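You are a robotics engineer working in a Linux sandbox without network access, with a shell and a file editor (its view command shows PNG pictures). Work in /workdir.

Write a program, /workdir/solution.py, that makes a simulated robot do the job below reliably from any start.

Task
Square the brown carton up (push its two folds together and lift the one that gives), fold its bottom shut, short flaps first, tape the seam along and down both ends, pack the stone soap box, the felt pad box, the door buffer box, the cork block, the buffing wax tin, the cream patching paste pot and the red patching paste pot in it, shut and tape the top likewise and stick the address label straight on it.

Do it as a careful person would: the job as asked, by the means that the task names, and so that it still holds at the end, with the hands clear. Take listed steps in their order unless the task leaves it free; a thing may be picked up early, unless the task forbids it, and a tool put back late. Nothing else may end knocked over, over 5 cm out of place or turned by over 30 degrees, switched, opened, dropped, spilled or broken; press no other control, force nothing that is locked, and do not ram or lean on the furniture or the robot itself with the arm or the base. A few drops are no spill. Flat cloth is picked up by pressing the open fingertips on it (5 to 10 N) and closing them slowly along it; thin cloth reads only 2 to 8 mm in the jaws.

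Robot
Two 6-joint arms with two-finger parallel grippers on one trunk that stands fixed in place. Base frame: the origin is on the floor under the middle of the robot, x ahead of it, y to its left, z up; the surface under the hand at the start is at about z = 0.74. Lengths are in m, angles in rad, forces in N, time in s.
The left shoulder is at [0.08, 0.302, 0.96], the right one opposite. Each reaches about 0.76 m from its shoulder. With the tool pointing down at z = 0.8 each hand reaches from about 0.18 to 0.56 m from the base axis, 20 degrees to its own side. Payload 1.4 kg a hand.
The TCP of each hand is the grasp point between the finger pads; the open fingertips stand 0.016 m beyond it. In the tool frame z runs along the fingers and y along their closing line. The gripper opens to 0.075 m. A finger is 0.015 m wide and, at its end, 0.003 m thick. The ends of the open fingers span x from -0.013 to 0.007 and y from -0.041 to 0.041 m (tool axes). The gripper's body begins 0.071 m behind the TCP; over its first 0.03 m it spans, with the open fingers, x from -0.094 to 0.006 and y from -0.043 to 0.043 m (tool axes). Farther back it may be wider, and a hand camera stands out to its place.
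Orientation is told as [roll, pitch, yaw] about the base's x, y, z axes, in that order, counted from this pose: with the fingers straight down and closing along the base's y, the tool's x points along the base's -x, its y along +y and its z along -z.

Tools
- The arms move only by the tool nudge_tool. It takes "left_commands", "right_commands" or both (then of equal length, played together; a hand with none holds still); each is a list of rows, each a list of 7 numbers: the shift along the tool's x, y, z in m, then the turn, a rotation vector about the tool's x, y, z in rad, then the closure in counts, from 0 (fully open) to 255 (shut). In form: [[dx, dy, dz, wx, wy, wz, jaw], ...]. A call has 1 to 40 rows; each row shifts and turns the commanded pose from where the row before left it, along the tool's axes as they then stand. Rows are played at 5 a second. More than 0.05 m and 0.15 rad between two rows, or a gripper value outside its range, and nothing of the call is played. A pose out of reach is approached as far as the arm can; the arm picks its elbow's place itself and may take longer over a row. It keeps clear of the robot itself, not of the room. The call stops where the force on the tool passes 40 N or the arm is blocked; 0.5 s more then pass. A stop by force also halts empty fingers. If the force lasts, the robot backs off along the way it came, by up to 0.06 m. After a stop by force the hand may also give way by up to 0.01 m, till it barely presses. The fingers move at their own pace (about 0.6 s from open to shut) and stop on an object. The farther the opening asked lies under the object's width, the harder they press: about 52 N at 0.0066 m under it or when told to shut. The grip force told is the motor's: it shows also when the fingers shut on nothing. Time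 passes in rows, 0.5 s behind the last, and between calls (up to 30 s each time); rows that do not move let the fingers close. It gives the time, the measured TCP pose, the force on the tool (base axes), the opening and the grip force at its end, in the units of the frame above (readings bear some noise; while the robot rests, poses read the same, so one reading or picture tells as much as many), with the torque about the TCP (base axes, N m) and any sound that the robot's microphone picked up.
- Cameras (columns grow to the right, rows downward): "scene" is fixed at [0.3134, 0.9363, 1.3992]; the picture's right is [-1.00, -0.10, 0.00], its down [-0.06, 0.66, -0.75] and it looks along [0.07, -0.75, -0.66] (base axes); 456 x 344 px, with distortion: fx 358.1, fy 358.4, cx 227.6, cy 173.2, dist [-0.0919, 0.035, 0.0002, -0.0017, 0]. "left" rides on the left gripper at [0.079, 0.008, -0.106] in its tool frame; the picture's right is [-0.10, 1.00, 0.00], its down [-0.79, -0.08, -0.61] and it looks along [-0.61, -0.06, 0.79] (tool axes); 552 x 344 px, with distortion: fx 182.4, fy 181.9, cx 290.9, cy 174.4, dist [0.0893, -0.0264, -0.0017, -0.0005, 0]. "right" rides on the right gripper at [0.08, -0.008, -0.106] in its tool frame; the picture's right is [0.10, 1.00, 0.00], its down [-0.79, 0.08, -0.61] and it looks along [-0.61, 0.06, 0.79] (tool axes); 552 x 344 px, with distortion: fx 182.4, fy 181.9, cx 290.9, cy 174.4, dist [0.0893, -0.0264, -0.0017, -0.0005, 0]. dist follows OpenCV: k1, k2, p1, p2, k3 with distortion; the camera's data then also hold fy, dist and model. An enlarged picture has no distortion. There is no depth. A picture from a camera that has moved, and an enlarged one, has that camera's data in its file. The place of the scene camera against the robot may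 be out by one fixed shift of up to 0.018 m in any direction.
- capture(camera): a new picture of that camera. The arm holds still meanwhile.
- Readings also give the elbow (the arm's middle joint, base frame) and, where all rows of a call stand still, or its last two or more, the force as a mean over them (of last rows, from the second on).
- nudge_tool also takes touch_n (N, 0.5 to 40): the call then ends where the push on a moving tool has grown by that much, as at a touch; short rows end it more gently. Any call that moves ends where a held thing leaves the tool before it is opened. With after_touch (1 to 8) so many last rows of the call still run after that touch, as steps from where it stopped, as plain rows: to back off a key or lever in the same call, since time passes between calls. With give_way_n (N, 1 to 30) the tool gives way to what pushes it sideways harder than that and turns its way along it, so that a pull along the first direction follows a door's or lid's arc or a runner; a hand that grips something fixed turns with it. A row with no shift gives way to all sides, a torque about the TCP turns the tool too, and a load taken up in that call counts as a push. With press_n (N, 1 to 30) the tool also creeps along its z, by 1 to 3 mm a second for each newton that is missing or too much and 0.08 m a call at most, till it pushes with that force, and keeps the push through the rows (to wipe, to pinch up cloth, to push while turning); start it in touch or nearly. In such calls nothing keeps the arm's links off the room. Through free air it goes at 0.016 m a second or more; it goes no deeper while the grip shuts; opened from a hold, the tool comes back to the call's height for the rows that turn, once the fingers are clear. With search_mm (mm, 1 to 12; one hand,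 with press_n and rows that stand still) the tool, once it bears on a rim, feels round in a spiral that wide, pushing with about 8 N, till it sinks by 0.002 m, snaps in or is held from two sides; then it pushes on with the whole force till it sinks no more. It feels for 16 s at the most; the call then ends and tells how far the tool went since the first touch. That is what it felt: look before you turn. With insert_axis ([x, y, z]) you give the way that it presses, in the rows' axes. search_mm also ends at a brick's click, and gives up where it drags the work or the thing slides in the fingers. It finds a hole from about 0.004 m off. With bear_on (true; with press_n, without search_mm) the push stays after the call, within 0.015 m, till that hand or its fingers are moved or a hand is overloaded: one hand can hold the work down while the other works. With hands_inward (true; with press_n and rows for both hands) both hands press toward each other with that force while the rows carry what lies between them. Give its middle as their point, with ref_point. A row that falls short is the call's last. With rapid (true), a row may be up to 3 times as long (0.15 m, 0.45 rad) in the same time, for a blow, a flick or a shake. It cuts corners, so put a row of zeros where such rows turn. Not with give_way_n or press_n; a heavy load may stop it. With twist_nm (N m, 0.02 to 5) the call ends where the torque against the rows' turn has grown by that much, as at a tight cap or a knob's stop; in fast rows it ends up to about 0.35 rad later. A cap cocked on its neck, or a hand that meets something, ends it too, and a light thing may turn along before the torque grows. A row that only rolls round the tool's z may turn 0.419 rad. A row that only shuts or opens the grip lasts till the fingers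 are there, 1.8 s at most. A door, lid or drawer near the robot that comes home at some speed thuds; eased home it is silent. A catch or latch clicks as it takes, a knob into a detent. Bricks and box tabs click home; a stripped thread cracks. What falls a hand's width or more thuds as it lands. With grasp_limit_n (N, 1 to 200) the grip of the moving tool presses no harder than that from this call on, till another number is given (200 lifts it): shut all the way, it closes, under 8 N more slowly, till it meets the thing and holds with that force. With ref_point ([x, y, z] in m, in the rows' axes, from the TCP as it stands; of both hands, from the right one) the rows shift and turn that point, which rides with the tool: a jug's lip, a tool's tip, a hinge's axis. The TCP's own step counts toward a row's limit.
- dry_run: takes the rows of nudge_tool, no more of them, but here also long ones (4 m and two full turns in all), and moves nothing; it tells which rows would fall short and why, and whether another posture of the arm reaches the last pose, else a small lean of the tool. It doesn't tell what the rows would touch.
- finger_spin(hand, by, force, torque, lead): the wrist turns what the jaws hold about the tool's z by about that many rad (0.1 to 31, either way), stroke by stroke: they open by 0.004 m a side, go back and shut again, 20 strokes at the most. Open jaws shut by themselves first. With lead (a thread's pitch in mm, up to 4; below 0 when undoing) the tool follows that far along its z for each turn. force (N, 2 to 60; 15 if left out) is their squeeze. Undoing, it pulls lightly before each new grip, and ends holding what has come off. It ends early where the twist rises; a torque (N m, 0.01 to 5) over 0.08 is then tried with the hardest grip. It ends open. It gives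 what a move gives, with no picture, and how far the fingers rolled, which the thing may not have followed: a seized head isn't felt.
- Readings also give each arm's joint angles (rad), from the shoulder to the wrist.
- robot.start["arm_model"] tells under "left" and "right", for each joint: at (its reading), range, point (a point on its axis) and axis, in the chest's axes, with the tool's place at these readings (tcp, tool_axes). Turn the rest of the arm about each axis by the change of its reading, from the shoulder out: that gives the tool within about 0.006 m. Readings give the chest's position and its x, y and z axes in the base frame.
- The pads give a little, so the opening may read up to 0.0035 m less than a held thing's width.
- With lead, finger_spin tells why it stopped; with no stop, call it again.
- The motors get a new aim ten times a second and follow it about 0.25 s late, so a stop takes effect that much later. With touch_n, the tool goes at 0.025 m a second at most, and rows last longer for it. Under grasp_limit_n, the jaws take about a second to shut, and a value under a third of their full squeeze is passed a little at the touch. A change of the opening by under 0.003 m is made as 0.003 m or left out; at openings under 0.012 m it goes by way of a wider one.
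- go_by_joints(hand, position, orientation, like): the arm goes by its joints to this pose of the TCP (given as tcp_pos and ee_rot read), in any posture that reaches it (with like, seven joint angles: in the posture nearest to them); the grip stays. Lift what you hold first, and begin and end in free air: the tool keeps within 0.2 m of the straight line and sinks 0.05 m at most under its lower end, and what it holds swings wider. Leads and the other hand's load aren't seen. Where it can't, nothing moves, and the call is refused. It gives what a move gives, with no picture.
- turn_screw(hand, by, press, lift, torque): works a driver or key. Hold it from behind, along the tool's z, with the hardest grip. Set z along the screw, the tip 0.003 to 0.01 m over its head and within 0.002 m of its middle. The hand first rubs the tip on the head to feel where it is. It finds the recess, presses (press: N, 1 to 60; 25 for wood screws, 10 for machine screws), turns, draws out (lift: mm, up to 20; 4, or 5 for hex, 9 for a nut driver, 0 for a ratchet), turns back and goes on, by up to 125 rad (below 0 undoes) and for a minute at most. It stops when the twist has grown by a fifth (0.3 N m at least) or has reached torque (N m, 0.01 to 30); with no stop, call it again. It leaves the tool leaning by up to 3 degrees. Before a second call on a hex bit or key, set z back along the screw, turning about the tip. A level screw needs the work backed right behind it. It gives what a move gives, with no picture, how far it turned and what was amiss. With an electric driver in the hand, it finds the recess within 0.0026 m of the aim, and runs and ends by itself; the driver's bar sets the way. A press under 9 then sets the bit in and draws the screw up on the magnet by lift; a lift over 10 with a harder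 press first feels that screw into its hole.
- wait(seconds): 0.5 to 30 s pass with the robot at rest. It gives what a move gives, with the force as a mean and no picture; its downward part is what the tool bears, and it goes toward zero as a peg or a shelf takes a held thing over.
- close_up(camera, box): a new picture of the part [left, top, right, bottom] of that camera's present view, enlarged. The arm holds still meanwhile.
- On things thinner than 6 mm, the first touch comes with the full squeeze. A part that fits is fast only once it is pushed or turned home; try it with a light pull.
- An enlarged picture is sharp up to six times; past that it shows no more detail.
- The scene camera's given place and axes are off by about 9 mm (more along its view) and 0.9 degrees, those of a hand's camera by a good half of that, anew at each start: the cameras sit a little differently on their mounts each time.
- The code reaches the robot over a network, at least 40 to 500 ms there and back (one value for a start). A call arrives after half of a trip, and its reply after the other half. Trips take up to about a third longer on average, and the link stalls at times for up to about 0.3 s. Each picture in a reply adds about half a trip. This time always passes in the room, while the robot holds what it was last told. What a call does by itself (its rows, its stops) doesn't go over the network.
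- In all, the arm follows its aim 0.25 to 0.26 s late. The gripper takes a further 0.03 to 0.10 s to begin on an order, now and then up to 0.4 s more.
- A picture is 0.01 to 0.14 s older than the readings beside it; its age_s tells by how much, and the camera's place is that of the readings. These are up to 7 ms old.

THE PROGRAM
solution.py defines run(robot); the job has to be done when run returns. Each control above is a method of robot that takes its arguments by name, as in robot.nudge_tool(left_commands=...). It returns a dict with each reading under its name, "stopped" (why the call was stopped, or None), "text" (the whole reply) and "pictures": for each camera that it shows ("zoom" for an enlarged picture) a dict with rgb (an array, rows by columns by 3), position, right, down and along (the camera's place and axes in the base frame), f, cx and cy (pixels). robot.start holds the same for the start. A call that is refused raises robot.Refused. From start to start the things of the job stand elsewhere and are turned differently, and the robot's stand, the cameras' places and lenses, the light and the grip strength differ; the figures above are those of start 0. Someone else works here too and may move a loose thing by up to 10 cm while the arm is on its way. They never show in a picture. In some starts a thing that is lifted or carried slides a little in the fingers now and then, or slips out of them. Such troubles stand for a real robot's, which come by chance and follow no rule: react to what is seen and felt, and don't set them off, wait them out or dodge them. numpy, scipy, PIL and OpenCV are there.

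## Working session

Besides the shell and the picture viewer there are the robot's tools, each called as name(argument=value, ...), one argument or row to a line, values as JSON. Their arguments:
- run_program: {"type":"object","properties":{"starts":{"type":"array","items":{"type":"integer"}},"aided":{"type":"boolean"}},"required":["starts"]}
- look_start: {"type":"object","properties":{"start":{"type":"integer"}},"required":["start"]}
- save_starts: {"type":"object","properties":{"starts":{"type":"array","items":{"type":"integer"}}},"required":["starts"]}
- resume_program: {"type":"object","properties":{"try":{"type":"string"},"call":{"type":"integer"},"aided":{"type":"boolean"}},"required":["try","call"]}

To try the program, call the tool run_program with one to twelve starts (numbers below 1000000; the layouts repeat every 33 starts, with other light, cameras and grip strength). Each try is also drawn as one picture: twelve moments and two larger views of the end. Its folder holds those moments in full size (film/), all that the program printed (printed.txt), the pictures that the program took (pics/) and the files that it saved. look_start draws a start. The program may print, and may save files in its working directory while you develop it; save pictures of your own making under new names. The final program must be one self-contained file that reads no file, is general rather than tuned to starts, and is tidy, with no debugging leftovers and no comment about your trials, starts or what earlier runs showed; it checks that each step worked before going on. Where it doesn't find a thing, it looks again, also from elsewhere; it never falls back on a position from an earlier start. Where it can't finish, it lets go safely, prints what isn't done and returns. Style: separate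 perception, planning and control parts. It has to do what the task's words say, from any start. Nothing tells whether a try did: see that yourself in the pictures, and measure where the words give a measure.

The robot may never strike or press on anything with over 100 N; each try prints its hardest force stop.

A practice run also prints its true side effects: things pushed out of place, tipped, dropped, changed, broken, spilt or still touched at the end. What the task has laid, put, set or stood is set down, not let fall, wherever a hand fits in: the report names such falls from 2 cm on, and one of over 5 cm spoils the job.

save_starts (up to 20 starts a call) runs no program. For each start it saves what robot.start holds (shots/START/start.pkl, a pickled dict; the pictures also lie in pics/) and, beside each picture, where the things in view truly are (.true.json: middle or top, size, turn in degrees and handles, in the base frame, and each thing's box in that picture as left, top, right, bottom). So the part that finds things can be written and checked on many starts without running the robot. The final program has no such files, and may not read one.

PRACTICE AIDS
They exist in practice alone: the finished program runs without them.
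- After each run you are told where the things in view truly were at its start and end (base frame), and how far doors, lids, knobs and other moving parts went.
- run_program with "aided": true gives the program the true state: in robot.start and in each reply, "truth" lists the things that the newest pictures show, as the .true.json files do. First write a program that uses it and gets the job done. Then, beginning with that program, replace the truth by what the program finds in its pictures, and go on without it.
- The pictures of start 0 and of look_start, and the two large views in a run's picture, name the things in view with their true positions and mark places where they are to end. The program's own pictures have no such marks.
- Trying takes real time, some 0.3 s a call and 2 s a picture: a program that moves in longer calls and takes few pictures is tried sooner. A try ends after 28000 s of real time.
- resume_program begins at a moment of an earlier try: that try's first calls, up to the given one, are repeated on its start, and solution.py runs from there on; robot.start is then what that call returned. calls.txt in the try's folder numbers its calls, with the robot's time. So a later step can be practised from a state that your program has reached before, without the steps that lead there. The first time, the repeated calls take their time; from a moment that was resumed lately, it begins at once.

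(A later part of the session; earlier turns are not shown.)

```bash
cd /workdir; cat src/50_planning.py
```

```text
# ======================================================================================================================
# Planning
# ======================================================================================================================

# Postures for the first look round, (x, y, z, pitch, roll, spin) for the left and the right hand.
SURVEY = [
    ((0.36, 0.33, 0.98, 20, 0, 0), (0.36, -0.33, 0.98, 20, 0, 0)),
    ((0.42, 0.13, 0.89, 21, 7, 61), (0.35, -0.28, 0.93, 34, -7, 105)),
    ((0.35, 0.47, 1.0, 26, -8, 129), (0.36, -0.09, 0.9, 26, 3, 117)),
    ((0.44, 0.36, 0.93, 51, -18, 70), (0.45, -0.05, 0.89, 9, -5, 138)),
    ((0.43, 0.44, 0.97, 1, 23, -1), (0.47, 0.01, 0.99, 27, 23, 94)),
    ((0.35, 0.35, 0.96, 11, 42, -56), (0.41, -0.04, 0.92, 14, 30, 107)),
    ((0.49, 0.49, 1.02, 24, -3, -75), (0.52, 0.0, 0.9, 22, 2, 129)),
    ((0.33, 0.33, 0.95, 16, -25, -84), (0.33, -0.04, 0.95, 37, -5, 110)),
    ((0.4, -0.04, 0.98, 13, -23, 16), (0.37, -0.49, 0.99, 15, 9, 33)),
    ((0.33, 0.08, 0.99, 44, 14, -100), (0.42, -0.38, 1.02, 18, 26, -83)),
    ((0.38, 0.09, 0.93, 8, -23, -123), (0.43, -0.47, 0.92, 27, 24, -132)),
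    ((0.48, -0.1, 0.99, 18, -36, -143), (0.39, -0.43, 0.92, 44, 12, -124)),
    ((0.53, 0.17, 1.0, 24, 0, 0), (0.53, -0.2, 1.0, 24, 0, 0)),
    ((0.52, 0.45, 1.0, 25, 0, 0), (0.51, -0.47, 1.0, 25, 0, 0)),
]
LOOKOUTS = [{hand: (np.array([x, y * SIDE[hand], z]), facing(-yaw * SIDE[hand], pitch)) for hand in HANDS}    # facing the carton
            for x, y, z, yaw, pitch in ((0.29, 0.2, 1.03, 52, 38), (0.37, 0.27, 1.03, 72, 40), (0.28, 0.13, 1.1, 35, 30))]
REST = LOOKOUTS[0]
ASIDE = {hand: (np.array([0.36, 0.33 * SIDE[hand], 1.03]), facing(0, 35)) for hand in HANDS}
PAD, HOLD_DEPTH = np.array([-0.003, 0, 0.006]), 0.009      # the middle of the fingers' hold, and how far under a good's top
FOLD_OPENING, GUN_OPENING, LABEL_OPENING = 0.022, 0.065, 0.04
FOLD_HEIGHT = CARD + END_WALL * sind(2)
OVERBEND, SQUEEZE = 138, 8
LABEL_ACROSS = -0.032             # the label's middle from the seam
FAR_TILT = -49                    # the gun's tilt that keeps its blade off the wall that the tape ends on

# For a quarter turn of the carton, by its open end and whether it lies: where the fingertips hold it so that it comes to
# hang the right way up, as (far, up) from its place before the turn and after it.
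ROLLS = {('bottom', True): ((-0.039, 0.072), (-0.006, 0.165)), ('bottom', False): ((-0.057, 0.108), (-0.018, 0.135)),
         ('top', True): ((-0.041, 0.07), (-0.008, 0.095))}


class Stations:
    """Where the carton stands for each step: in reach of both arms, between the bench's edge and the leaflet."""

    def __init__(self, bench, front):
        edge = bench.centre[0]
        out, back = np.clip(edge - 0.3, 0, 0.03), np.clip(0.61 - front, 0, 0.03)
        self.flat = Place((0.46 - back, -0.015), 0)
        self.fold = Place((0.42 + out, 0), 14)
        self.tape = Place((0.445 + out / 3 - back / 3, -0.03), 52)
        self.pack = Place((0.425 + out, 0.03), 25)
        self.lying = self.pack.moved(0, 0.025)
        self.labels = [Place((0.44 + out / 3, 0.07), yaw) for yaw in (5, -15)]
        self.room = Block(Place((0.45, 0.005), 0), 0.24, 0.3, RIM['top'] + FLAP)
        spots = [at_height((x, y), BENCH) for x in np.arange(0.36, 0.62, 0.02) for y in np.arange(0.26, 0.64, 0.02)]
        self.spots = sorted((spot for spot in spots if on_bench(bench, spot) > 0.05), key=lambda spot: norm(spot[:2] - (0.42, 0.36)))


def on_bench(bench, point):
    """How far a point lies inside the bench's near edge and its ends."""
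    return min((point - bench.centre) @ bench.far, BENCH_HALF - abs((point - bench.centre) @ bench.left))


def ease(hand, pose):
    """How far a pose is from the arm's limits, or its camera from the trunk and the bench; under zero it can't be had."""
    camera = pose[0] + pose[1] @ CAMERA_CUBE
    return min(reach_margin(hand, pose), 10 * min(TRUNK.distances(camera) - 0.03, camera[2] - BENCH - 0.022))


def easiest(hand, ways, enough=0.15):
    """The first of these ways (lists of poses) that the arm follows with ease, or else the one it follows best."""
    best, most = None, -np.inf
    for way in ways:
        margin = min(ease(hand, pose) for pose in way)
        if margin > most:
            best, most = way, margin
        if margin > enough:
            break
    return best


def clearance(hand, pose, hull, blocks):
    middles, radii = arm_balls(hand, pose, hull)
    return min([(middles[:, 2] - BENCH - radii).min()] + [(block.distances(middles) - radii).min() for block in blocks])


def within_reach(hand, pose):
    """This pose, or one near it with the joints inside their ranges."""
    return chain(hand, np.clip(solve_arm(hand, pose)[0], LIMITS[:, 0] + [0.12, 0.12, 0.7, 0.12, 0.12, 0.12], LIMITS[:, 1] - 0.12))[2]


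def clear_way(hand, start, goal, hull, blocks):
    """Poses to swing through, the goal last, so that the arm and what it holds pass the blocks."""
    wanted = min(0.02, clearance(hand, start, hull, blocks), clearance(hand, goal, hull, blocks)) - 0.003
    homeward = unit(at_height(shoulder_of(hand) - (start[0] + goal[0]) / 2, 0))
    detours = [Z * up + homeward * back + cross(Z, homeward) * side for up in (0, 0.04, 0.08, 0.13, 0.2, 0.27)
               for back in (0, 0.05, 0.11) for side in (0, 0.08, -0.08)]
    best, most = None, -np.inf
    for detour in sorted(detours, key=norm):
        lifted = [within_reach(hand, shifted(end, detour)) for end in (start, goal)]
        for way in ([lifted[0], goal], [lifted[1], goal], [*lifted, goal]) if detour.any() else ([goal],):
            room = np.inf
            for pose in (pose for a, b in zip([start] + way, way) for pose in swing_poses(hand, a, b, 0.025, 0.135)):
                room = min(room, clearance(hand, pose, hull, blocks))
                if room <= most:
                    break
            if room > most:
                best, most = way, room
            if most >= wanted:
                return best
    return best


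def backed(pose, by):
    return pose[0] - pose[1][:, 2] * by, pose[1]


def drag_way(hand, start, end):
    """Shut fingertips on the flat carton, from one place of it to another."""
    along = 0.135 if hand == 'left' else -0.095
    places = [start.toward(end, part) for part in np.linspace(0, 1, 8)]
    return easiest(hand, ([with_point(place.at(along, 0, FLAT_TOP), facing(place.yaw, pitch, -roll * SIDE[hand]))
                           for place in places] for pitch in (0, -10, 10, 20, 30) for roll in (15, 25)))


def fold_way(flat, rise):
    """The right hand's pose for each angle of the end walls: one fingertip at the right fold, one over the top."""
    def pose(angle, pitch):
        fold = flat.at(END_WALL * (1 - cosd(angle)) - FLAT_HALF, 0, BENCH + CARD + END_WALL * sind(angle) + rise)
        axes = facing(flat.yaw, np.interp(angle, [30, 100], [0, pitch]), np.interp(angle, [20, 70], [28, 14]))
        return with_point(fold - Z * np.interp(angle, [2, 30], [0, 0.002]), axes, TIP - Y * FOLD_OPENING / 2)

    pitches = (0, 10, 20, 30, 40)
    margins = [min(reach_margin('right', pose(angle, pitch)) for angle in (60, 90, 120, 145)) for pitch in pitches]
    pitch = pitches[int(np.argmax(np.minimum(margins, 0.2)))]
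    return lambda angle: pose(angle, pitch)


def clamp_ways(steps):
    """Both hands' ways to carry the carton clamped by its end walls; each step is a place and a height between them.

    Only a corner of each hand's shut fingertips touches, so that the carton swings freely on them."""
    def pose(hand, place, height, pitch):
        inward, ahead = -SIDE[hand] * place.left, place.far * cosd(pitch) + Z * sind(pitch)
        axes = pointing(place.far * sind(pitch) - Z * cosd(pitch) + inward * tand(28), inward * tand(18) - ahead)
        point = place.at(SIDE[hand] * (HALF_LENGTH + CARD / 2 + FINGER_END[1]), 0, BENCH + height)
        return with_point(point, axes, TIP + X * FINGER_END[0])

    return {hand: easiest(hand, ([pose(hand, *step, pitch) for step in steps] for pitch in (15, 25, 5, 35, -5, 45, 55)), 0.2)
            for hand in HANDS}


def carry_steps(start, first, end, last, top):
    """Up from the first height to the top one, across, and down to the last."""
    across = 2 + int(max(norm(end.centre - start.centre) / 0.012, abs(wrap(end.yaw - start.yaw)) / 4))
    return ([(start, height) for height in np.arange(first, top, 0.008)] +
            [(start.toward(end, part), top) for part in np.linspace(0, 1, across)] +
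            [(end, height) for height in (top, top, *np.arange(top, last - 0.002, -0.005))])


def slide_steps(carton, end):
    """Bottom up, the carton hangs by its walls' upper edges. Top up, it is held low and the arms only ease its weight."""
    height = RIM[carton.end] - BENCH - (0.017 if carton.end == 'bottom' else 0.04)
    return carry_steps(carton.place, height, end, height, height + 0.02)


def roll_steps(carton, end):
    (far, first), (far_after, last) = ROLLS[carton.end, carton.lying]
    return carry_steps(carton.place.moved(0, far), first, end.moved(0, far_after), last, np.hypot(first, last) + 0.02)


class Flap:
    """How one hand's shut fingertips turn a flap, inward (sense 1) or outward, from the angle that it rests at.

    The left hand takes the left short flap and the far long one. Each hand reaches in from its own side with its camera
    outward: that way it fits between the long flaps."""

    def __init__(self, hand, carton, rim, short, rest, sense):
        self.short, self.rest, self.sense = short, rest, sense
        self.end, self.aside = carton.left * SIDE[hand], carton.far
        if short:
            self.outward, self.hinge = self.end, carton.at(HALF_LENGTH * SIDE[hand], 0.02, rim - SHORT_DROP)
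        else:
            self.outward, self.hinge = carton.far * SIDE[hand], carton.at(0, HALF_WIDTH * SIDE[hand], rim)
            if hand == 'right':
                self.end, self.aside = -carton.far, -carton.left

    def touch(self, turn):
        """The hand's pose on the flap turned that far, and the push that usually bends it on from there."""
        angle = self.rest + self.sense * turn
        lean, skew = (np.interp(angle, [90, 150], [38, 24]), 18) if self.short else (57, -12)
        axes = pointing(-Z - self.end * tand(lean) + self.aside * tand(skew), self.end)
        up, out = Z * cosd(angle) - self.outward * sind(angle), self.outward * cosd(angle) + Z * sind(angle)
        radius = np.interp(angle, [30, 150], [0.06, 0.054])
        point, face, lever = self.hinge + up * radius, out * self.sense, radius
        if self.sense * angle < 0 and self.sense > 0:
            point, face, lever = self.hinge + up * FLAP - Z * (FLAP - radius), self.outward, radius * cosd(angle / 2)
        elif self.sense < 0:
            point = point + face * (FLAP - radius) * tand(max(0, lean + angle))
        corner = np.clip(-0.02 * face @ axes, -FINGER_END, FINGER_END)
        moment = np.interp(turn, [0, 10, 22, 35, 70, 150], [0, 0.7, 1, 1, 0.82, 0.66]) * (0.29 if self.short else 0.45)
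        return with_point(point + face * CARD / 2, axes, TIP + corner), -face * moment / lever

    def turn_at(self, tip, aimed):
        """How far the flap is turned, from where the fingertips have got to when they were aimed at another turn."""
        position, axes = self.touch(aimed)[0]
        there, meant = (np.degrees(np.arctan2((self.hinge - point) @ self.outward, point[2] - self.hinge[2]))
                        for point in (tip, position + axes @ TIP))
        return aimed + self.sense * wrap(there - meant)


class Grasp:
    """The left hand on a good. The good squares itself to the jaws as they shut, so that roll and askew don't last.

    turn is from the good's length to the hand's heading, and shift is along that from its middle to the fingers."""

    def __init__(self, good, turn, pitch, shift, roll=0.0, askew=0.0):
        self.good, self.turn, self.pitch, self.shift, self.roll, self.askew = good, turn, pitch, shift, roll, askew
        self.span = good.length if turn % 180 == 90 else good.width
        self.opening = min(OPEN, self.span / cosd(askew) + 0.014 * tand(abs(askew)) + 0.02)

    def taking(self, place):
        point = at_height(place.centre + heading(place.yaw + self.turn) * self.shift, BENCH + self.good.height - HOLD_DEPTH)
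        return with_point(point, facing(place.yaw + self.turn + self.askew, self.pitch, self.roll), PAD)

    def corners(self):
        """The held good's outline at its foot and its top, in tool axes."""
        place = Place(ZERO, 0)
        position, axes = Grasp(self.good, self.turn, self.pitch, self.shift).taking(place)
        return (np.vstack([self.good.outline(place, BENCH + z) for z in (0, self.good.height)]) - position) @ axes

    def hull(self):
        corners = self.corners()[::6 if self.good.round else 1]
        return np.column_stack([corners + 0.2 * (corners.mean(0) - corners), np.full(len(corners), 0.01)])

    def setting(self, point, yaw, pitch, roll=0.0):
        """The hand's pose that has the good over a point, and its lowest edge level with it."""
        axes = facing(yaw, pitch, roll)
        position = with_point(point + heading(yaw) * self.shift, axes, PAD)[0]
        return at_height(position, point[2] - (self.corners() @ axes[2]).min()), axes


class Slot:
    """Where a good goes in the open carton, and how the hand has to lean to fit in there."""

    def __init__(self, along, across, floor, pitch, roll, shift=0.0, on=None):
        self.along, self.across, self.floor, self.pitch, self.roll, self.shift = along, across, floor, pitch, roll, shift
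        self.on = on

    def way(self, carton, grasp):
        """From over the flaps down to the slot."""
        def pose(part, z, pitch):
            return grasp.setting(carton.at(self.along * (0.6 + 0.4 * part), self.across * (0.5 + 0.5 * part), z),
                                 carton.yaw - 90, pitch, self.roll * (0.5 + 0.5 * part))

        return [easiest('left', ([pose(0, RIM['top'] + FLAP + 0.015, pitch)] for pitch in max(self.pitch, 5) + np.arange(0, 30, 5)))[0],
                pose(0, self.floor + 0.075, np.clip(self.pitch, 0, 28)), pose(0.2, self.floor + 0.04, min(self.pitch, 26)),
                pose(1, self.floor + 0.006, self.pitch), pose(1, self.floor, self.pitch)]


# The ends hold only low things: the short flaps swing far down into them as they are folded.
SLOTS = {SOAP: Slot(-0.066, -0.033, BENCH + 0.007, 28, -17, -0.01), CORK: Slot(-0.068, 0.035, BENCH + 0.007, 30, 18, -0.01),
         FELT: Slot(0.008, -0.031, BENCH + 0.005, 5, -13, 0.012), TIN: Slot(0.004, 0.032, BENCH + 0.004, 3, 18),
         BUFFERS: Slot(0.07, 0.018, BENCH + 0.007, -9, 10, 0.014),
         CREAM_POT: Slot(0.006, -0.029, BENCH + 0.037, 10, -11, on=FELT), RED_POT: Slot(0.004, 0.03, BENCH + 0.034, 10, 12, on=TIN)}


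def hover(pose):
    """A little over a pose of the left hand, and nearer where the arm wouldn't reach that."""
    homeward = unit(at_height(shoulder_of('left') - pose[0], 0))
    return easiest('left', ([shifted(pose, Z * 0.035 + homeward * back)] for back in (0, 0.006, 0.012, 0.018)), 0.06)[0]


def fits(pose, opening, blocks):
    """Whether the left hand can come down to this pose between the blocks."""
    if ease('left', pose) < (0.02 if pose[1][2, 2] > -0.7 else 0.08):
        return False
    middles, radii = arm_balls('left', pose, hand_hull(opening))
    return all((block.distances(middles) - radii).min() > 0.001 for block in blocks)


def find_grasp(good, place, blocks, to_pack):
    """The plainest grasp that fits: one that suits the good's slot, or else any that lifts it. None if there is none."""
    slot, radial = SLOTS[good], bearing(place.centre - shoulder_of('left'))
    if to_pack:
        leans = [(slot.pitch + off, slot.shift, abs(off) / 8) for off in (0, 6, 12, 17, -6, -12)]
    else:
        leans = [(pitch, shift, abs(pitch - 15) / 20 - shift * 60) for pitch in range(0, 54, 4)
                 for shift in (0, -0.15 * good.length, -0.3 * good.length)[:3 - 2 * good.round]]
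    if good.round:
        turns = [(radial - place.yaw + off, 0, abs(off) / 90) for off in range(-105, 120, 15)]
    else:
        turns = [(turn, askew, abs(askew) / 12 + abs(wrap(place.yaw + turn - radial)) / 180 + (turn % 180) / 60)
                 for turn in range(0, 360, 180 if to_pack or good.length > 0.065 else 90)
                 for askew in ((0, 15, -15, 30, -30) if turn % 180 == 0 else (0,))
                 if abs(wrap(place.yaw + turn + askew - radial)) < 115]
    choices = sorted((lean[2] + turn[2] + abs(roll) / 8, turn[0], *lean[:2], roll, turn[1])
                     for lean in leans for turn in turns for roll in ((0, 8, -8) if to_pack else (0, 8, -8, 16, -16)))
    for _, *choice in choices:
        grasp = Grasp(good, *choice)
        if fits(grasp.taking(place), grasp.opening, blocks):
            return grasp
    return None


def find_spot(grasp, spots, blocks, later_blocks, to_pack):
    """Where on the bench to set a held good down: its place and the hand's pose. None if no spot will do.

    With to_pack it has to be ready for its slot there, once the later blocks stand too."""
    good = grasp.good
    pitch = grasp.pitch - np.clip(grasp.pitch - SLOTS[good].pitch, -8, 8)
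    for spot in spots:
        radial = bearing(spot - shoulder_of('left'))
        for off in (0, 35, -35, 70, -70):
            place = Place(spot, radial + off - grasp.turn)
            outline = np.vstack([good.outline(place, BENCH), spot])
            if any(block.level_distances(outline).min() < 0.022 for block in blocks + later_blocks):
                continue
            pose = grasp.setting(spot, radial + off, pitch)
            if fits(pose, grasp.span + 0.02, blocks) and (not to_pack or fits(
                    Grasp(good, 0 if grasp.turn % 180 == 90 else grasp.turn, SLOTS[good].pitch + 6, SLOTS[good].shift).taking(place),
                    good.width + 0.02, blocks + later_blocks)):
                return place, pose
    return None


def handle_pose(gun, to_work):
    """The hand on the lying gun's handle: as it comes, or the other way round, as it has to be to work the gun."""
    grip = WORK_GRIP if to_work else CARRY_GRIP
    return gun.at(HANDLE_LEFT, grip, HANDLE_HEIGHT), facing(gun.yaw, 10 * to_work, 0, 180 * to_work)


def on_gun(left, far, to_work=True):
    """A point of the held gun's middle plane, in tool axes."""
    gun = Place(ZERO, 0)
    position, axes = handle_pose(gun, to_work)
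    return axes.T @ (gun.at(left, far, GUN_HEIGHT) - position)


def gun_hull(to_work):
    balls = [(*point, 0.026) for point in circle(0.029)[::3]] + [(-0.045, 0.06, 0.022), (-0.057, 0.1, 0.02), (HANDLE_LEFT, -0.178, 0.014)]
    return np.array([(*on_gun(left, far, to_work), radius) for left, far, radius in balls])


def find_gun_spot(bench, blocks):
    """A place right of the work where the gun lies so that the hand can take it either way round. None if there is none."""
    outline = [*circle(ROLL)[::2], (-0.071, 0.118), (-0.048, 0.118), (-0.071, 0.06), (-0.045, -0.06), (-0.039, -0.12),
               (-0.015, -0.12), (-0.039, -0.19), (-0.015, -0.19)]
    spots = [Place((x, y), yaw) for x in np.arange(0.26, 0.6, 0.015) for y in np.arange(-0.66, -0.34, 0.015) for yaw in range(20, 101, 10)]
    spots.sort(key=lambda spot: norm(spot.centre[:2] - (0.42, -0.42)) + abs(spot.yaw - 65) / 500)
    for room in (0.03, 0.02, 0.01):
        for spot in spots:
            points = np.array([spot.at(*point) for point in outline])
            if (points[:, 1].max() > -0.29 or on_bench(bench, spot.centre) < 0.03 + room or
                    min(block.level_distances(points).min() for block in blocks) < room):
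                continue
            poses = [shifted(handle_pose(spot, to_work), Z * up) for to_work in (False, True) for up in (0, 0.09)]
            if all(ease('right', pose) > 7 * room and clearance('right', pose, hand_hull(GUN_OPENING), blocks) > 0.003 for pose in poses):
                return spot
    return None


def roller_pose(carton, along, z, tilt):
    """The hand with the gun's roller over the seam, and the gun tilted from straight down toward the carton's left."""
    ahead = -Z * cosd(tilt) + carton.left * sind(tilt)
    gun = np.column_stack([ahead, cross(ahead, carton.far), -carton.far])
    return with_point(carton.at(along, 0, z), gun @ handle_pose(Place(ZERO, 0), True)[1], on_gun(*ROLLER_AT))


def seam_pose(carton, along, z):
    """The left hand's open fingertips on both long flaps."""
    def pose(lean):
        return with_point(carton.at(along, 0, z), pointing(-Z - carton.left * tand(lean), carton.left))

    return easiest('left', ([pose(lean)] for lean in (30, 25, 20, 15, 10, 0)))[0]


def steady_pose(carton, z):
    """The left hand's shut fingertips on the shut carton's far flap, with the arm low and out of the gun's way."""
    return easiest('left', ([with_point(carton.at(0.045, 0.051, z + 0.003), facing(yaw, 75, 0, 90))]
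                            for yaw in (-90, -82, -75, -65)))[0]


def peel_way(label, tilt, skew):
    """The right hand's way to the label's free end, and on with it off the feeder.

    skew is how far the fingers are turned in the plane of the pinched end."""
    pose = with_point(label.at(0, 0.013 - LABEL_LENGTH / 2, FEEDER_TOP),
                      pointing(label.far * cosd(tilt) - Z * sind(tilt), label.left) @ about_y(rad(skew)))
    return [backed(pose, 0.045), pose] + [shifted(pose, (Z - label.far / 2) * up) for up in (0.02, 0.06, 0.12)]


def lay_way(carton, skew):
    """The right hand's way that sets the hanging label's end on the near top flap, and lays the rest down from there."""
    axes, free = pointing(carton.left * cosd(32) - Z * sind(32), -carton.far) @ about_y(rad(skew)), LABEL_LENGTH - 0.012
    way = [with_point(carton.at(LABEL_LENGTH / 2 - free * cosd(angle), LABEL_ACROSS, RIM['top'] + CARD / 2 + free * sind(angle)), axes)
           for angle in np.linspace(43, 4, 13)]
    return [shifted(way[0], Z * 0.03)] + way


def label_plan(label, cartons):
    """Which of these places of the carton, and which tilt and skew, let the right hand both take the label and lay it."""
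    def margin(carton, tilt, skew):
        return min(ease('right', pose) for pose in peel_way(label, tilt, skew) + lay_way(carton, skew))

    plans = [(carton, tilt, skew) for skew in (0, 15, -15, 30, -30) for carton in cartons for tilt in (40, 48, 55, 32, 62)]
    return max(plans, key=lambda plan: min(margin(*plan), 0.1))


def rub_pose(carton, along, up, lean):
    """The left hand's fingertips over the label."""
    return with_point(carton.at(along, LABEL_ACROSS, RIM['top'] + CARD / 2 + up), pointing(-Z - carton.left * tand(lean), carton.left))


def view_pose(point, axes, distance):
    """The hand's pose, with these axes, that has a point in the free middle of its camera's view."""
    return with_point(point, axes, CAMERA + distance * np.array([-sind(10), 0, cosd(10)]))


def view_poses(hand, point, distance, pitch):
    """Poses from which the hand's camera sees a point from different sides."""
    radial = bearing(point - shoulder_of(hand))
    return [within_reach(hand, view_pose(point, facing(radial + turn, pitch), distance)) for turn in (0, -40, 40)]


def end_view(carton):
    """The pose from which the right hand's camera sees the seam and the end wall that faces away from the robot."""
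    return within_reach('right', with_point(carton.at(-HALF_LENGTH - 0.12, -0.22, BENCH + 0.27), facing(carton.yaw - 5, 38), CAMERA))
```

```bash
cd /workdir; cat src/40_eyes.py
```

```text
# How colours stand against the bench's: logs of (brightness, red over green, green over blue), and their spreads.
COLOURS = {
    'bench': ((0, 0, 0), (0.2, 0.04, 0.055)),
    'card': ((-0.22, 0.11, 0.145), (0.25, 0.035, 0.04)),
    'orange': ((-0.3, 0.33, 0.56), (0.35, 0.08, 0.13)),
    'red': ((-1.08, 1.07, -0.08), (0.35, 0.2, 0.12)),
    'paper': ((0.28, -0.15, -0.25), (0.2, 0.04, 0.05)),
    'blue': ((-0.2, -0.57, -0.47), (0.35, 0.18, 0.12)),
    'green': ((-0.2, -0.46, 0.33), (0.35, 0.14, 0.17)),
    'white': ((0.24, -0.12, -0.21), (0.2, 0.035, 0.045)),
    'cork': ((-0.3, 0.04, -0.04), (0.35, 0.07, 0.08)),
    'yellow': ((0.08, 0.03, 0.58), (0.25, 0.06, 0.14)),
    'cream': ((0.26, -0.11, -0.16), (0.2, 0.035, 0.045)),
    'clay': ((-0.66, 0.61, 0.04), (0.3, 0.14, 0.1)),
}
DIRECTIONS = 8
PLAIN_EDGE = 0.12        # what an edge's strength is taken for where it can't be seen


def tones(view, blur):
    return np.log(cv2.GaussianBlur(view.rgb.astype(np.float32), (0, 0), blur) + 10)


class Sight:
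    """A hand picture made ready for matching: its edges by direction, its colours, and what the robot hides of it."""

    def __init__(self, view, bench_tone):
        self.view, self.bench_tone = view, bench_tone
        dark = cv2.dilate((~lit(view)).astype(np.uint8), np.ones((7, 7), np.uint8))
        hull = hand_hull(view.opening)[1:]
        own = self.shadow_of(view.tool[0] + hull[:, :3] @ view.tool[1].T, hull[:, 3] + 0.004)
        self.clear = 1 - (own & dark | self.shadow_of(*view.other_arm))
        self.clear[[0, -1]], self.clear[:, [0, -1]] = 0, 0
        tone = tones(view, 0.7)
        across, down = (cv2.Sobel(tone, cv2.CV_32F, *order, scale=1 / 8) for order in ((1, 0), (0, 1)))
        xx, xy, yy = (across * across).mean(2), (across * down).mean(2), (down * down).mean(2)
        steep = [np.sqrt(np.maximum(xx * sind(way) ** 2 - 2 * xy * sind(way) * cosd(way) + yy * cosd(way) ** 2, 0))
                 for way in np.arange(DIRECTIONS) * 180 / DIRECTIONS]
        strengths = [np.maximum(steep[i] - steep[i - DIRECTIONS // 2], 0) for i in range(DIRECTIONS)]
        self.edges = np.vstack([255 * np.where(self.clear, strength / (strength + 0.03), PLAIN_EDGE)
                                for strength in strengths]).astype(np.uint8)
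        self.likenesses = {}

    def shadow_of(self, middles, radii):
        """The pixels that these balls cover."""
        rows, columns = self.view.rgb.shape[:2]
        grid = np.stack(np.meshgrid(np.arange(2, columns, 4), np.arange(2, rows, 4)), -1)
        rays = self.view.local_rays(grid) @ self.view.axes.T
        offsets = middles - self.view.position
        along = rays @ offsets.T / np.linalg.norm(rays, axis=1)[:, None]
        covered = ((along > 0) & ((offsets ** 2).sum(1) - along ** 2 < radii ** 2)).any(1)
        return cv2.resize(covered.reshape(grid.shape[:2]).astype(np.uint8), (columns, rows), interpolation=cv2.INTER_NEAREST)

    def colours(self, blur=1.0):
        red, green, blue = cv2.split(tones(self.view, blur) - self.bench_tone)
        return np.dstack([green, red - green, green - blue])

    def likeness(self, colour):
        """For each pixel, from 0 to 255, how like this colour it is."""
        if colour not in self.likenesses:
            middle, spread = np.float32(COLOURS[colour])
            off = (((self.colours(2.5 if colour == 'cork' else 1.0) - middle) / spread) ** 2).sum(2)
            likeness = self.clear / (1 + (off / 4) ** 2)
            if colour == 'cork':
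                speckle = cv2.GaussianBlur(np.abs(tones(self.view, 0.6) - tones(self.view, 1.5))[..., 1], (0, 0), 1.6)
                likeness = np.sqrt(likeness) * np.clip((speckle - 0.03) / 0.06, 0, 1)
            self.likenesses[colour] = (255 * likeness).astype(np.uint8)
        return self.likenesses[colour]

    def sharpness(self, points):
        """Pixels per millimetre on a level face at these points; zero where they are hidden or seen too flatly."""
        rays = points - self.view.position
        steepness = -rays[..., 2] / np.linalg.norm(rays, axis=-1)
        scale = self.view.lens[0, 0] / 1000 / np.maximum(rays @ self.view.axes[:, 2], 0.05)
        return self.view.sample(points, self.clear) * np.where(steepness > 0.4, scale * steepness, 0)


class Shape:
    """A thing's faces and edges in its own axes (far, left, z), as points to look for in pictures."""

    def __init__(self, spacing):
        self.spacing = spacing
        self.triangles, self.edges, self.patches, self.around = [], [], {}, []

    def edge(self, a, b):
        count = max(1, round(norm(b - a) / self.spacing))
        self.edges += [(a + (b - a) * (i + 0.5) / count, unit(b - a)) for i in range(count)]

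    def face(self, corners, colour=None, edges=None):
        """A flat convex face. Its edges are numbered by their first corners; all show unless some are given."""
        corners = np.asarray(corners, float)
        middle, following = corners.mean(0), np.roll(corners, -1, 0)
        self.triangles += [(corners[0], a, b) for a, b in zip(corners[1:-1], corners[2:])]
        for i in range(len(corners)) if edges is None else edges:
            self.edge(corners[i], following[i])
        if colour:
            rim = np.vstack([corners, (corners + following) / 2])[::1 + len(corners) // 8]
            self.patches.setdefault(colour, []).extend([*(middle + 0.8 * (rim - middle)), *(middle + 0.45 * (rim - middle))[::2]])
        return self

    def prism(self, outline, low, high, colour, margin=0.007):
        """An upright solid on an outline of (far, left) corners, with nothing of its colour for a margin round it."""
        foot, top = (np.column_stack([outline, np.full(len(outline), z)]) for z in (low, high))
        boxy = len(outline) == 4
        self.face(top, colour)
        for i in range(len(outline)):
            self.face([foot[i - 1], foot[i], top[i], top[i - 1]], colour if colour == 'cork' else None, (0, 1) if boxy else (0,))
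            outward = unit(top[i - 1] + top[i] - 2 * top.mean(0)) * margin
            self.around += [(colour, level[i - 1] + (level[i] - level[i - 1]) * part + outward)
                            for level in (foot, top) for part in ((0.15, 0.5, 0.85) if boxy else (0.5,))]
        return self

    def sheet(self, corners, colour, edges, margin=0.01):
        """A face of one colour, which ends at those of its edges that show."""
        corners = np.asarray(corners, float)
        self.face(corners, colour, edges)
        for i in edges:
            a, b = corners[i], corners[(i + 1) % len(corners)]
            outward = unit(cross(b - a, cross(b - a, corners.mean(0) - a))) * margin
            self.around += [(colour, a + (b - a) * part + outward) for part in (0.15, 0.5, 0.85)]
        return self

    def first_hits(self, eye, points):
        """How far toward each point, as a part of the way, the line of sight first meets the thing."""
        a, b, c = np.array(self.triangles).transpose(1, 0, 2) - eye
        rays, normals = points - eye, np.cross(b - a, c - a)
        sides = np.sign([rays @ np.cross(p, q).T for p, q in ((a, b), (b, c), (c, a))])
        parts = (a * normals).sum(1) / (rays @ normals.T + 1e-15)
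        return np.where((np.abs(sides.sum(0)) == 3) & (parts > 0), parts, np.inf).min(1)

    def seen_from(self, eye):
        """What shows from there: points of edges with their directions, and (colour, points on it, points beside it)."""
        def showing(points):
            return (1 - self.first_hits(eye, points)) * np.linalg.norm(points - eye, axis=1) < 0.002

        edges = np.array(self.edges)
        patches = []
        for colour, points in self.patches.items():
            points, beside = np.array(points), np.array([point for like, point in self.around if like == colour]).reshape(-1, 3)
            patches.append((colour, points[showing(points)], beside[np.isinf(self.first_hits(eye, beside))]))
        return edges[showing(edges[:, 0])], patches


def rectangle(far, left, half_far, half_left):
    return np.array([far, left]) + np.array([[1, 1], [-1, 1], [-1, -1], [1, -1]]) * [half_far, half_left]


def circle(radius):
    return np.array([heading(turn)[:2] for turn in range(0, 360, 18)]) * radius * 1.008


class Match:
    """How well a shape fits some pictures, at places near a first guess."""

    def __init__(self, shape, sights, place):
        self.place = place
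        self.radius = max(np.hypot(point[0], point[1]) for point, _ in shape.edges)
        self.weights = np.array([0.15, 1.2] if 'cork' in shape.patches else [1, 0.5])     # speckles are all edges
        self.parts = []
        for sight in sights:
            eye = about_z(-rad(place.yaw)) @ (sight.view.position - at_height(place.centre, 0))
            self.parts.append((sight, *shape.seen_from(eye)))

    def scores(self, shifts, yaw, blur):
        """For each shift: the strength of its edges, the fit of its colours, and the part of its edges in view."""
        turn, total = about_z(rad(yaw)).T, np.zeros((3, len(shifts)))
        for sight, edges, patches in self.parts:
            view, (rows, columns) = sight.view, sight.clear.shape
            middles = (at_height(self.place.centre, 0) + shifts - view.position) @ view.axes

            def sampled(image, points, layers=0):
                pixels = np.clip(view.pixels(middles[:, None] + points @ turn @ view.axes), 0, [columns - 1, rows - 1])
                pixels[..., 1] += layers * rows
                return cv2.remap(image, pixels.astype(np.float32), None, cv2.INTER_LINEAR).mean(1) if len(points) else 0

            ends = [view.pixels(middles.mean(0) + (edges[:, 0] + edges[:, 1] * step) @ turn @ view.axes) for step in (0, 0.002)]
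            ways = np.round(np.arctan2(*(ends[1] - ends[0]).T[::-1]) / np.pi * DIRECTIONS) % DIRECTIONS
            share = len(edges) / max(6, sum(len(part[1]) for part in self.parts))
            total[0] += share * sampled(blur(sight), edges[:, 0], ways) / 255
            for colour, on, beside in patches:
                total[1] += share * (sampled(sight.likeness(colour), on) - sampled(sight.likeness(colour), beside)) / 255 / len(patches)
            total[2] += share * sampled(sight.clear, edges[:, 0])
        return total

    def best(self, reach, swing, step):
        """The best place within reach and swing (degrees), tried in steps of that length."""
        grid = np.arange(-np.ceil(reach / step), np.ceil(reach / step) + 1) * step
        shifts = np.array([(x, y, 0) for x in grid for y in grid if np.hypot(x, y) <= reach + step])
        count = int(np.ceil(rad(swing) * self.radius / step))
        yaws = self.place.yaw + np.linspace(-swing, swing, 2 * count + 1)
        blurred = {}

        def blur(sight):
            if sight not in blurred:
                pixels = step * sight.view.lens[0, 0] / norm(sight.view.position - self.place.centre)
                blurred[sight] = cv2.GaussianBlur(sight.edges, (0, 0), max(0.8, 0.45 * pixels))
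            return blurred[sight]

        scores = np.array([self.scores(shifts, yaw, blur) for yaw in yaws])
        i, k = np.unravel_index(np.argmax(self.weights @ scores[:, :2]), (len(yaws), len(shifts)))
        return Found(Place(self.place.centre + shifts[k], yaws[i]), *scores[i, :, k], self.weights)


class Found:
    """Where a shape fits best, and how well, counting only what is in view."""

    def __init__(self, place, edges, colours, in_view, weights):
        self.place, self.in_view = place, in_view
        self.edges = (edges - PLAIN_EDGE * (1 - in_view)) / max(in_view, 0.3)
        self.colours = colours / max(in_view, 0.3)
        self.score = weights @ [self.edges, self.colours]
        self.sure = self.score > 0.72 and in_view > 0.45


def fit(shape, sights, place, reach, swing):
    """Coarse to fine, the best place of a shape within reach and swing (degrees) of a guess."""
    step = min(reach / 4, max(0.006, reach / 14))
    while True:
        match = Match(shape, sights, place)
        found = match.best(reach, swing, step)
        if step < 0.0008:
            return found
        place, reach, swing, step = found.place, 1.5 * step, min(swing, np.degrees(2 * step / match.radius)), step / 2.5


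def clearest(sights, point, count):
    """The pictures that show the surroundings of a point best."""
    points = point + np.array([[heading(turn) * 0.035 for turn in range(0, 360, 45)]])
    sharpness = [sight.sharpness(points).mean() * (sight.sharpness(points) > 0).mean() ** 2 for sight in sights]
    return [sights[i] for i in np.argsort(sharpness)[::-1][:count] if sharpness[i] > 0.25 * max(sharpness)]


def colour_chart(sights, colour, chart, z):
    """How like a colour each cell of the chart is at that height, and whether it was seen at all."""
    points = chart.points(z)
    total, weights = np.zeros((2, *chart.shape))
    for sight in sights:
        weight = sight.sharpness(points)
        total += weight * sight.view.sample(points, sight.likeness(colour)) / 255
        weights += weight
    return total / np.maximum(weights, 1e-3), weights > 0


def bench_tone(views):
    """The bench's usual colour in these pictures of one camera, taken from its sides, where the carton isn't."""
    points = Chart((0.3, 0.7), (-0.55, 0.55), 0.006).points(BENCH)
    seen = [view.sample(points, tones(view, 1))[(view.sample(points, lit(view).astype(np.uint8)) > 0) & (np.abs(points[..., 1]) > 0.25) &
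                                                (np.linalg.norm(points - view.position, axis=2) < 2 * (view.position[2] - BENCH))]
            for view in views]
    return np.median(np.vstack(seen), 0).astype(np.float32)


class Figure:
    """What is looked for: a shape, and the level patch of one colour that gives it away."""

    def __init__(self, shape, colour, patch, z, swing):
        self.shape, self.colour, self.patch, self.z, self.swing = shape, colour, patch, z, swing

    def guesses(self, sights, chart, yaw, count):
        """The places on a chart where such a patch stands out most."""
        likeness = colour_chart(sights, self.colour, chart, self.z)[0].astype(np.float32)
        radius = np.linalg.norm(self.patch, axis=1).max()
        half = int(1.45 * radius / chart.cell) + 2
        yaws = yaw + np.arange(-self.swing, self.swing + 1, 7.5) if len(self.patch) == 4 else [yaw]
        contrasts = []
        for turn in yaws:
            corners = -(self.patch @ about_z(rad(turn))[:2, :2].T)[:, ::-1] / chart.cell
            inside, all_round = (cv2.fillConvexPoly(np.zeros((2 * half + 1,) * 2, np.float32),
                                                    np.int32(16 * (half + corners * grown)), 1, shift=4) for grown in (0.92, 1.45))
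            ring = all_round - inside
            contrasts.append(cv2.filter2D(likeness, -1, inside / inside.sum() - ring / ring.sum(), borderType=cv2.BORDER_CONSTANT))
        most = np.max(contrasts, 0)
        rows, columns = np.nonzero((most == cv2.dilate(most, np.ones((half, half)))) & (most > max(0.04, 0.3 * most.max())))
        return [Place(chart.place(columns[i], rows[i], BENCH), yaws[np.argmax(contrasts, 0)[rows[i], columns[i]]])
                for i in np.argsort(-most[rows, columns])[:count]]

    def candidates(self, sights, chart, yaw=0.0, count=6):
        swing = min(self.swing, 22) if len(self.patch) == 4 else self.swing
        found = []
        for guess in self.guesses(sights, chart, yaw, count):
            best = clearest(sights, at_height(guess.centre, self.z), 6)
            fits = [fit(self.shape, best, Place(guess.centre, guess.yaw + turn), 4 * chart.cell, swing)
                    for turn in range(0, 180, 45 if self.swing == 90 else 180)]
            found.append(max(fits, key=lambda one: one.score))
        return sorted(found, key=lambda one: -one.score)


def block_figure(outline, low, high, colour, swing, spacing, margin=0.007):
    return Figure(Shape(spacing).prism(outline, low, high, colour, margin), colour, outline, high, swing)


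def label_figure(z):
    return block_figure(rectangle(0, 0, LABEL_LENGTH / 2, LABEL_WIDTH / 2), z - 0.0002, z, 'paper', 75, 0.012)


def gun_figure():
    shape = Shape(0.014).prism(circle(ROLL), BENCH + 0.005, ROLL_TOP, 'orange')
    shape.patches['orange'] = [at_height(point, ROLL_TOP) for point in circle((ROLL + HUB) / 2)]
    shape.face([at_height(point, ROLL_TOP + 0.002) for point in circle(HUB)], 'red')
    shape.prism(rectangle(-0.126, HANDLE_LEFT, 0.064, 0.0115), HANDLE_HEIGHT - 0.008, HANDLE_HEIGHT + 0.017, 'red', 0.009)
    return Figure(shape, 'red', circle(HUB), ROLL_TOP, 60)


FIGURES = {good: block_figure(circle(good.width / 2) if good.round else rectangle(0, 0, good.length / 2, good.width / 2),
                              BENCH, BENCH + good.height, good.colour, 0 if good.round else 90, 0.008) for good in GOODS}
FIGURES['flat'] = block_figure(rectangle(0, 0, WALL / 2 + FLAP, FLAT_HALF), BENCH + 0.003, BENCH + 0.007, 'card', 60, 0.02, 0.012)
FIGURES['gun'], FIGURES['label'] = gun_figure(), label_figure(FEEDER_TOP)


def find_things(things, sights, known):
    """The places of those things that these pictures show, the best fits first and none where another one is."""
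    candidates = []
    for thing in things:
        if thing == 'flat':
            chart = Chart((0.1, 0.85), (-0.45, 0.55), 0.006)
        else:
            chart = Chart((0.18, 0.86), (-0.25, 0.72) if thing in GOODS else (-0.75, 0.05), 0.004)
        candidates += [(thing, found) for found in FIGURES[thing].candidates(sights, chart, 0, 2 if thing == 'flat' else 6)]
    places = {}
    for thing, found in sorted(candidates, key=lambda candidate: -candidate[1].score):
        if thing not in places and found.sure and all(norm(found.place.centre - other.centre) > 0.03
                                                      for other in [*known, *places.values()]):
            places[thing] = found.place
    return places


def bench_shape():
    """The bench's near edge and ends, from the middle of that edge."""
    shape = Shape(0.03)
    for side in (-1, 1):
        for corners in ([(0, side * 0.2), (0, side * BENCH_HALF), (0.04, side * BENCH_HALF), (0.04, side * 0.2)],
                        [(0, side * BENCH_HALF), (0.45, side * BENCH_HALF), (0.45, side * 0.61), (0, side * 0.61)]):
            shape.sheet([at_height(corner, BENCH) for corner in corners], 'bench', (0,), 0.02)
    return shape


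def board_shape():
    """The leaflet that leans at the back of the bench, from the middle of its lower edge."""
    half = BOARD_LENGTH / 2
    corners = [(0, -half, BENCH), (0, half, BENCH), (BOARD_LEAN, half, BOARD_TOP), (BOARD_LEAN, -half, BOARD_TOP)]
    return Shape(0.025).sheet(corners, 'paper', range(4), 0.015)


def carton_shape(carton, flap=None):
    """The whole carton, or only one flap's free edge and the card just inside it, as far as the rest lets that be seen."""
    shape = Shape(0.012 if flap else 0.02)
    for name, corners, edges in carton.panels():
        if not flap:
            shape.sheet(corners, 'card', edges)
            continue
        shape.face(corners, None, (2,) if name == flap else ())
        if name == flap:
            a, b, c, d = np.array(corners)
            shape.patches['card'] = [a + (b - a) * part + (d - a) * out for part in np.linspace(0.1, 0.9, 7) for out in (0.75, 0.88)]
    return shape


def fit_carton(carton, sights, reach, swing, flaps):
    """The carton as these pictures show it, and how well it fits. flaps gives the range of those whose angle isn't known."""
    def placed(trials, reach, swing):
        fits = [(trial, fit(carton_shape(trial), sights, trial.place, reach, swing)) for trial in trials]
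        trial, found = max(fits, key=lambda pair: pair[1].score)
        return trial.changed(found.place), found

    def flap_score(name, angle):
        return Match(carton_shape(carton.changed(**{name: angle}), name), sights, carton.place).best(0, 0, 0.003).score

    tube = carton.is_tube()
    carton, found = placed([carton.changed(shear=shear) for shear in (range(-32, 17, 8) if tube else [0])], reach, swing)
    for _ in range(2):
        for name, (low, high) in flaps.items():
            carton = carton.changed(**{name: max(np.arange(low, high + 1, 2), key=lambda angle: flap_score(name, angle))})
        carton, found = placed([carton.changed(shear=carton.angles['shear'] + more) for more in ((0, -2, 2) if tube else [0])], 0.008, 3)
    return carton, found


def find_bench(sights):
    marks = (0.22, 0.45), (0.22, 0.25), (0.22, -0.35), (0.45, 0.65), (0.45, -0.65)
    return fit(bench_shape(), [sight for mark in marks for sight in clearest(sights, at_height(mark, BENCH), 2)],
               Place((0.26, 0), 0), 0.13, 4)


def find_board(sights):
    return fit(board_shape(), clearest(sights, np.array([0.75, 0, BENCH]), 5), Place((0.72, 0), 0), 0.22, 20)


def tape_cover(carton, sight, side):
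    """The part that is taped of the seam (side 0), or of the strip down the left (1) or the right end (-1).

    The tape is a deeper orange than the card beside it, whatever the light."""
    top = RIM[carton.end] + CARD
    if side:
        line = [(side * (HALF_LENGTH + CARD), top - down) for down in np.linspace(0.012, 0.036, 7)]
    else:
        line = [(left, top) for left in np.linspace(-0.1, 0.1, 21)]
    points = np.array([[carton.place.at(left, far, z) for far in (-0.055, -0.008, 0.008, 0.055)] for left, z in line])
    depth = sight.view.sample(points, sight.colours()[..., 1:].sum(2))
    seen = sight.view.sample(points, sight.clear).all(1)
    return float(np.mean((depth[:, 1:3].min(1) - depth[:, [0, 3]].mean(1) > 0.15)[seen])) if seen.mean() > 0.5 else 0.0


class Eyes:
    """The hand cameras, and the bench's colour as each of them sees it."""

    def __init__(self, rig, views):
        self.rig = rig
        self.bench_tones = {hand: bench_tone([view for view in views if view.camera == hand]) for hand in HANDS}

    def sight_of(self, view):
        return Sight(view, self.bench_tones[view.camera])

    def look(self, hand, middle=None, radius=0.0):
        """A new picture, or one enlarged on a ball."""
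        if middle is None:
            return self.sight_of(self.rig.look(hand))
        view = self.rig.placed(self.rig.lenses[hand])
        pixels = view.project(middle + radius * np.vstack([view.axes.T[:2], -view.axes.T[:2]]))
        size = np.array(view.rgb.shape[1::-1])
        return self.sight_of(self.rig.look(hand, [*np.clip(pixels.min(0), 0, size - 80), *np.clip(pixels.max(0), 80, size)]))
```

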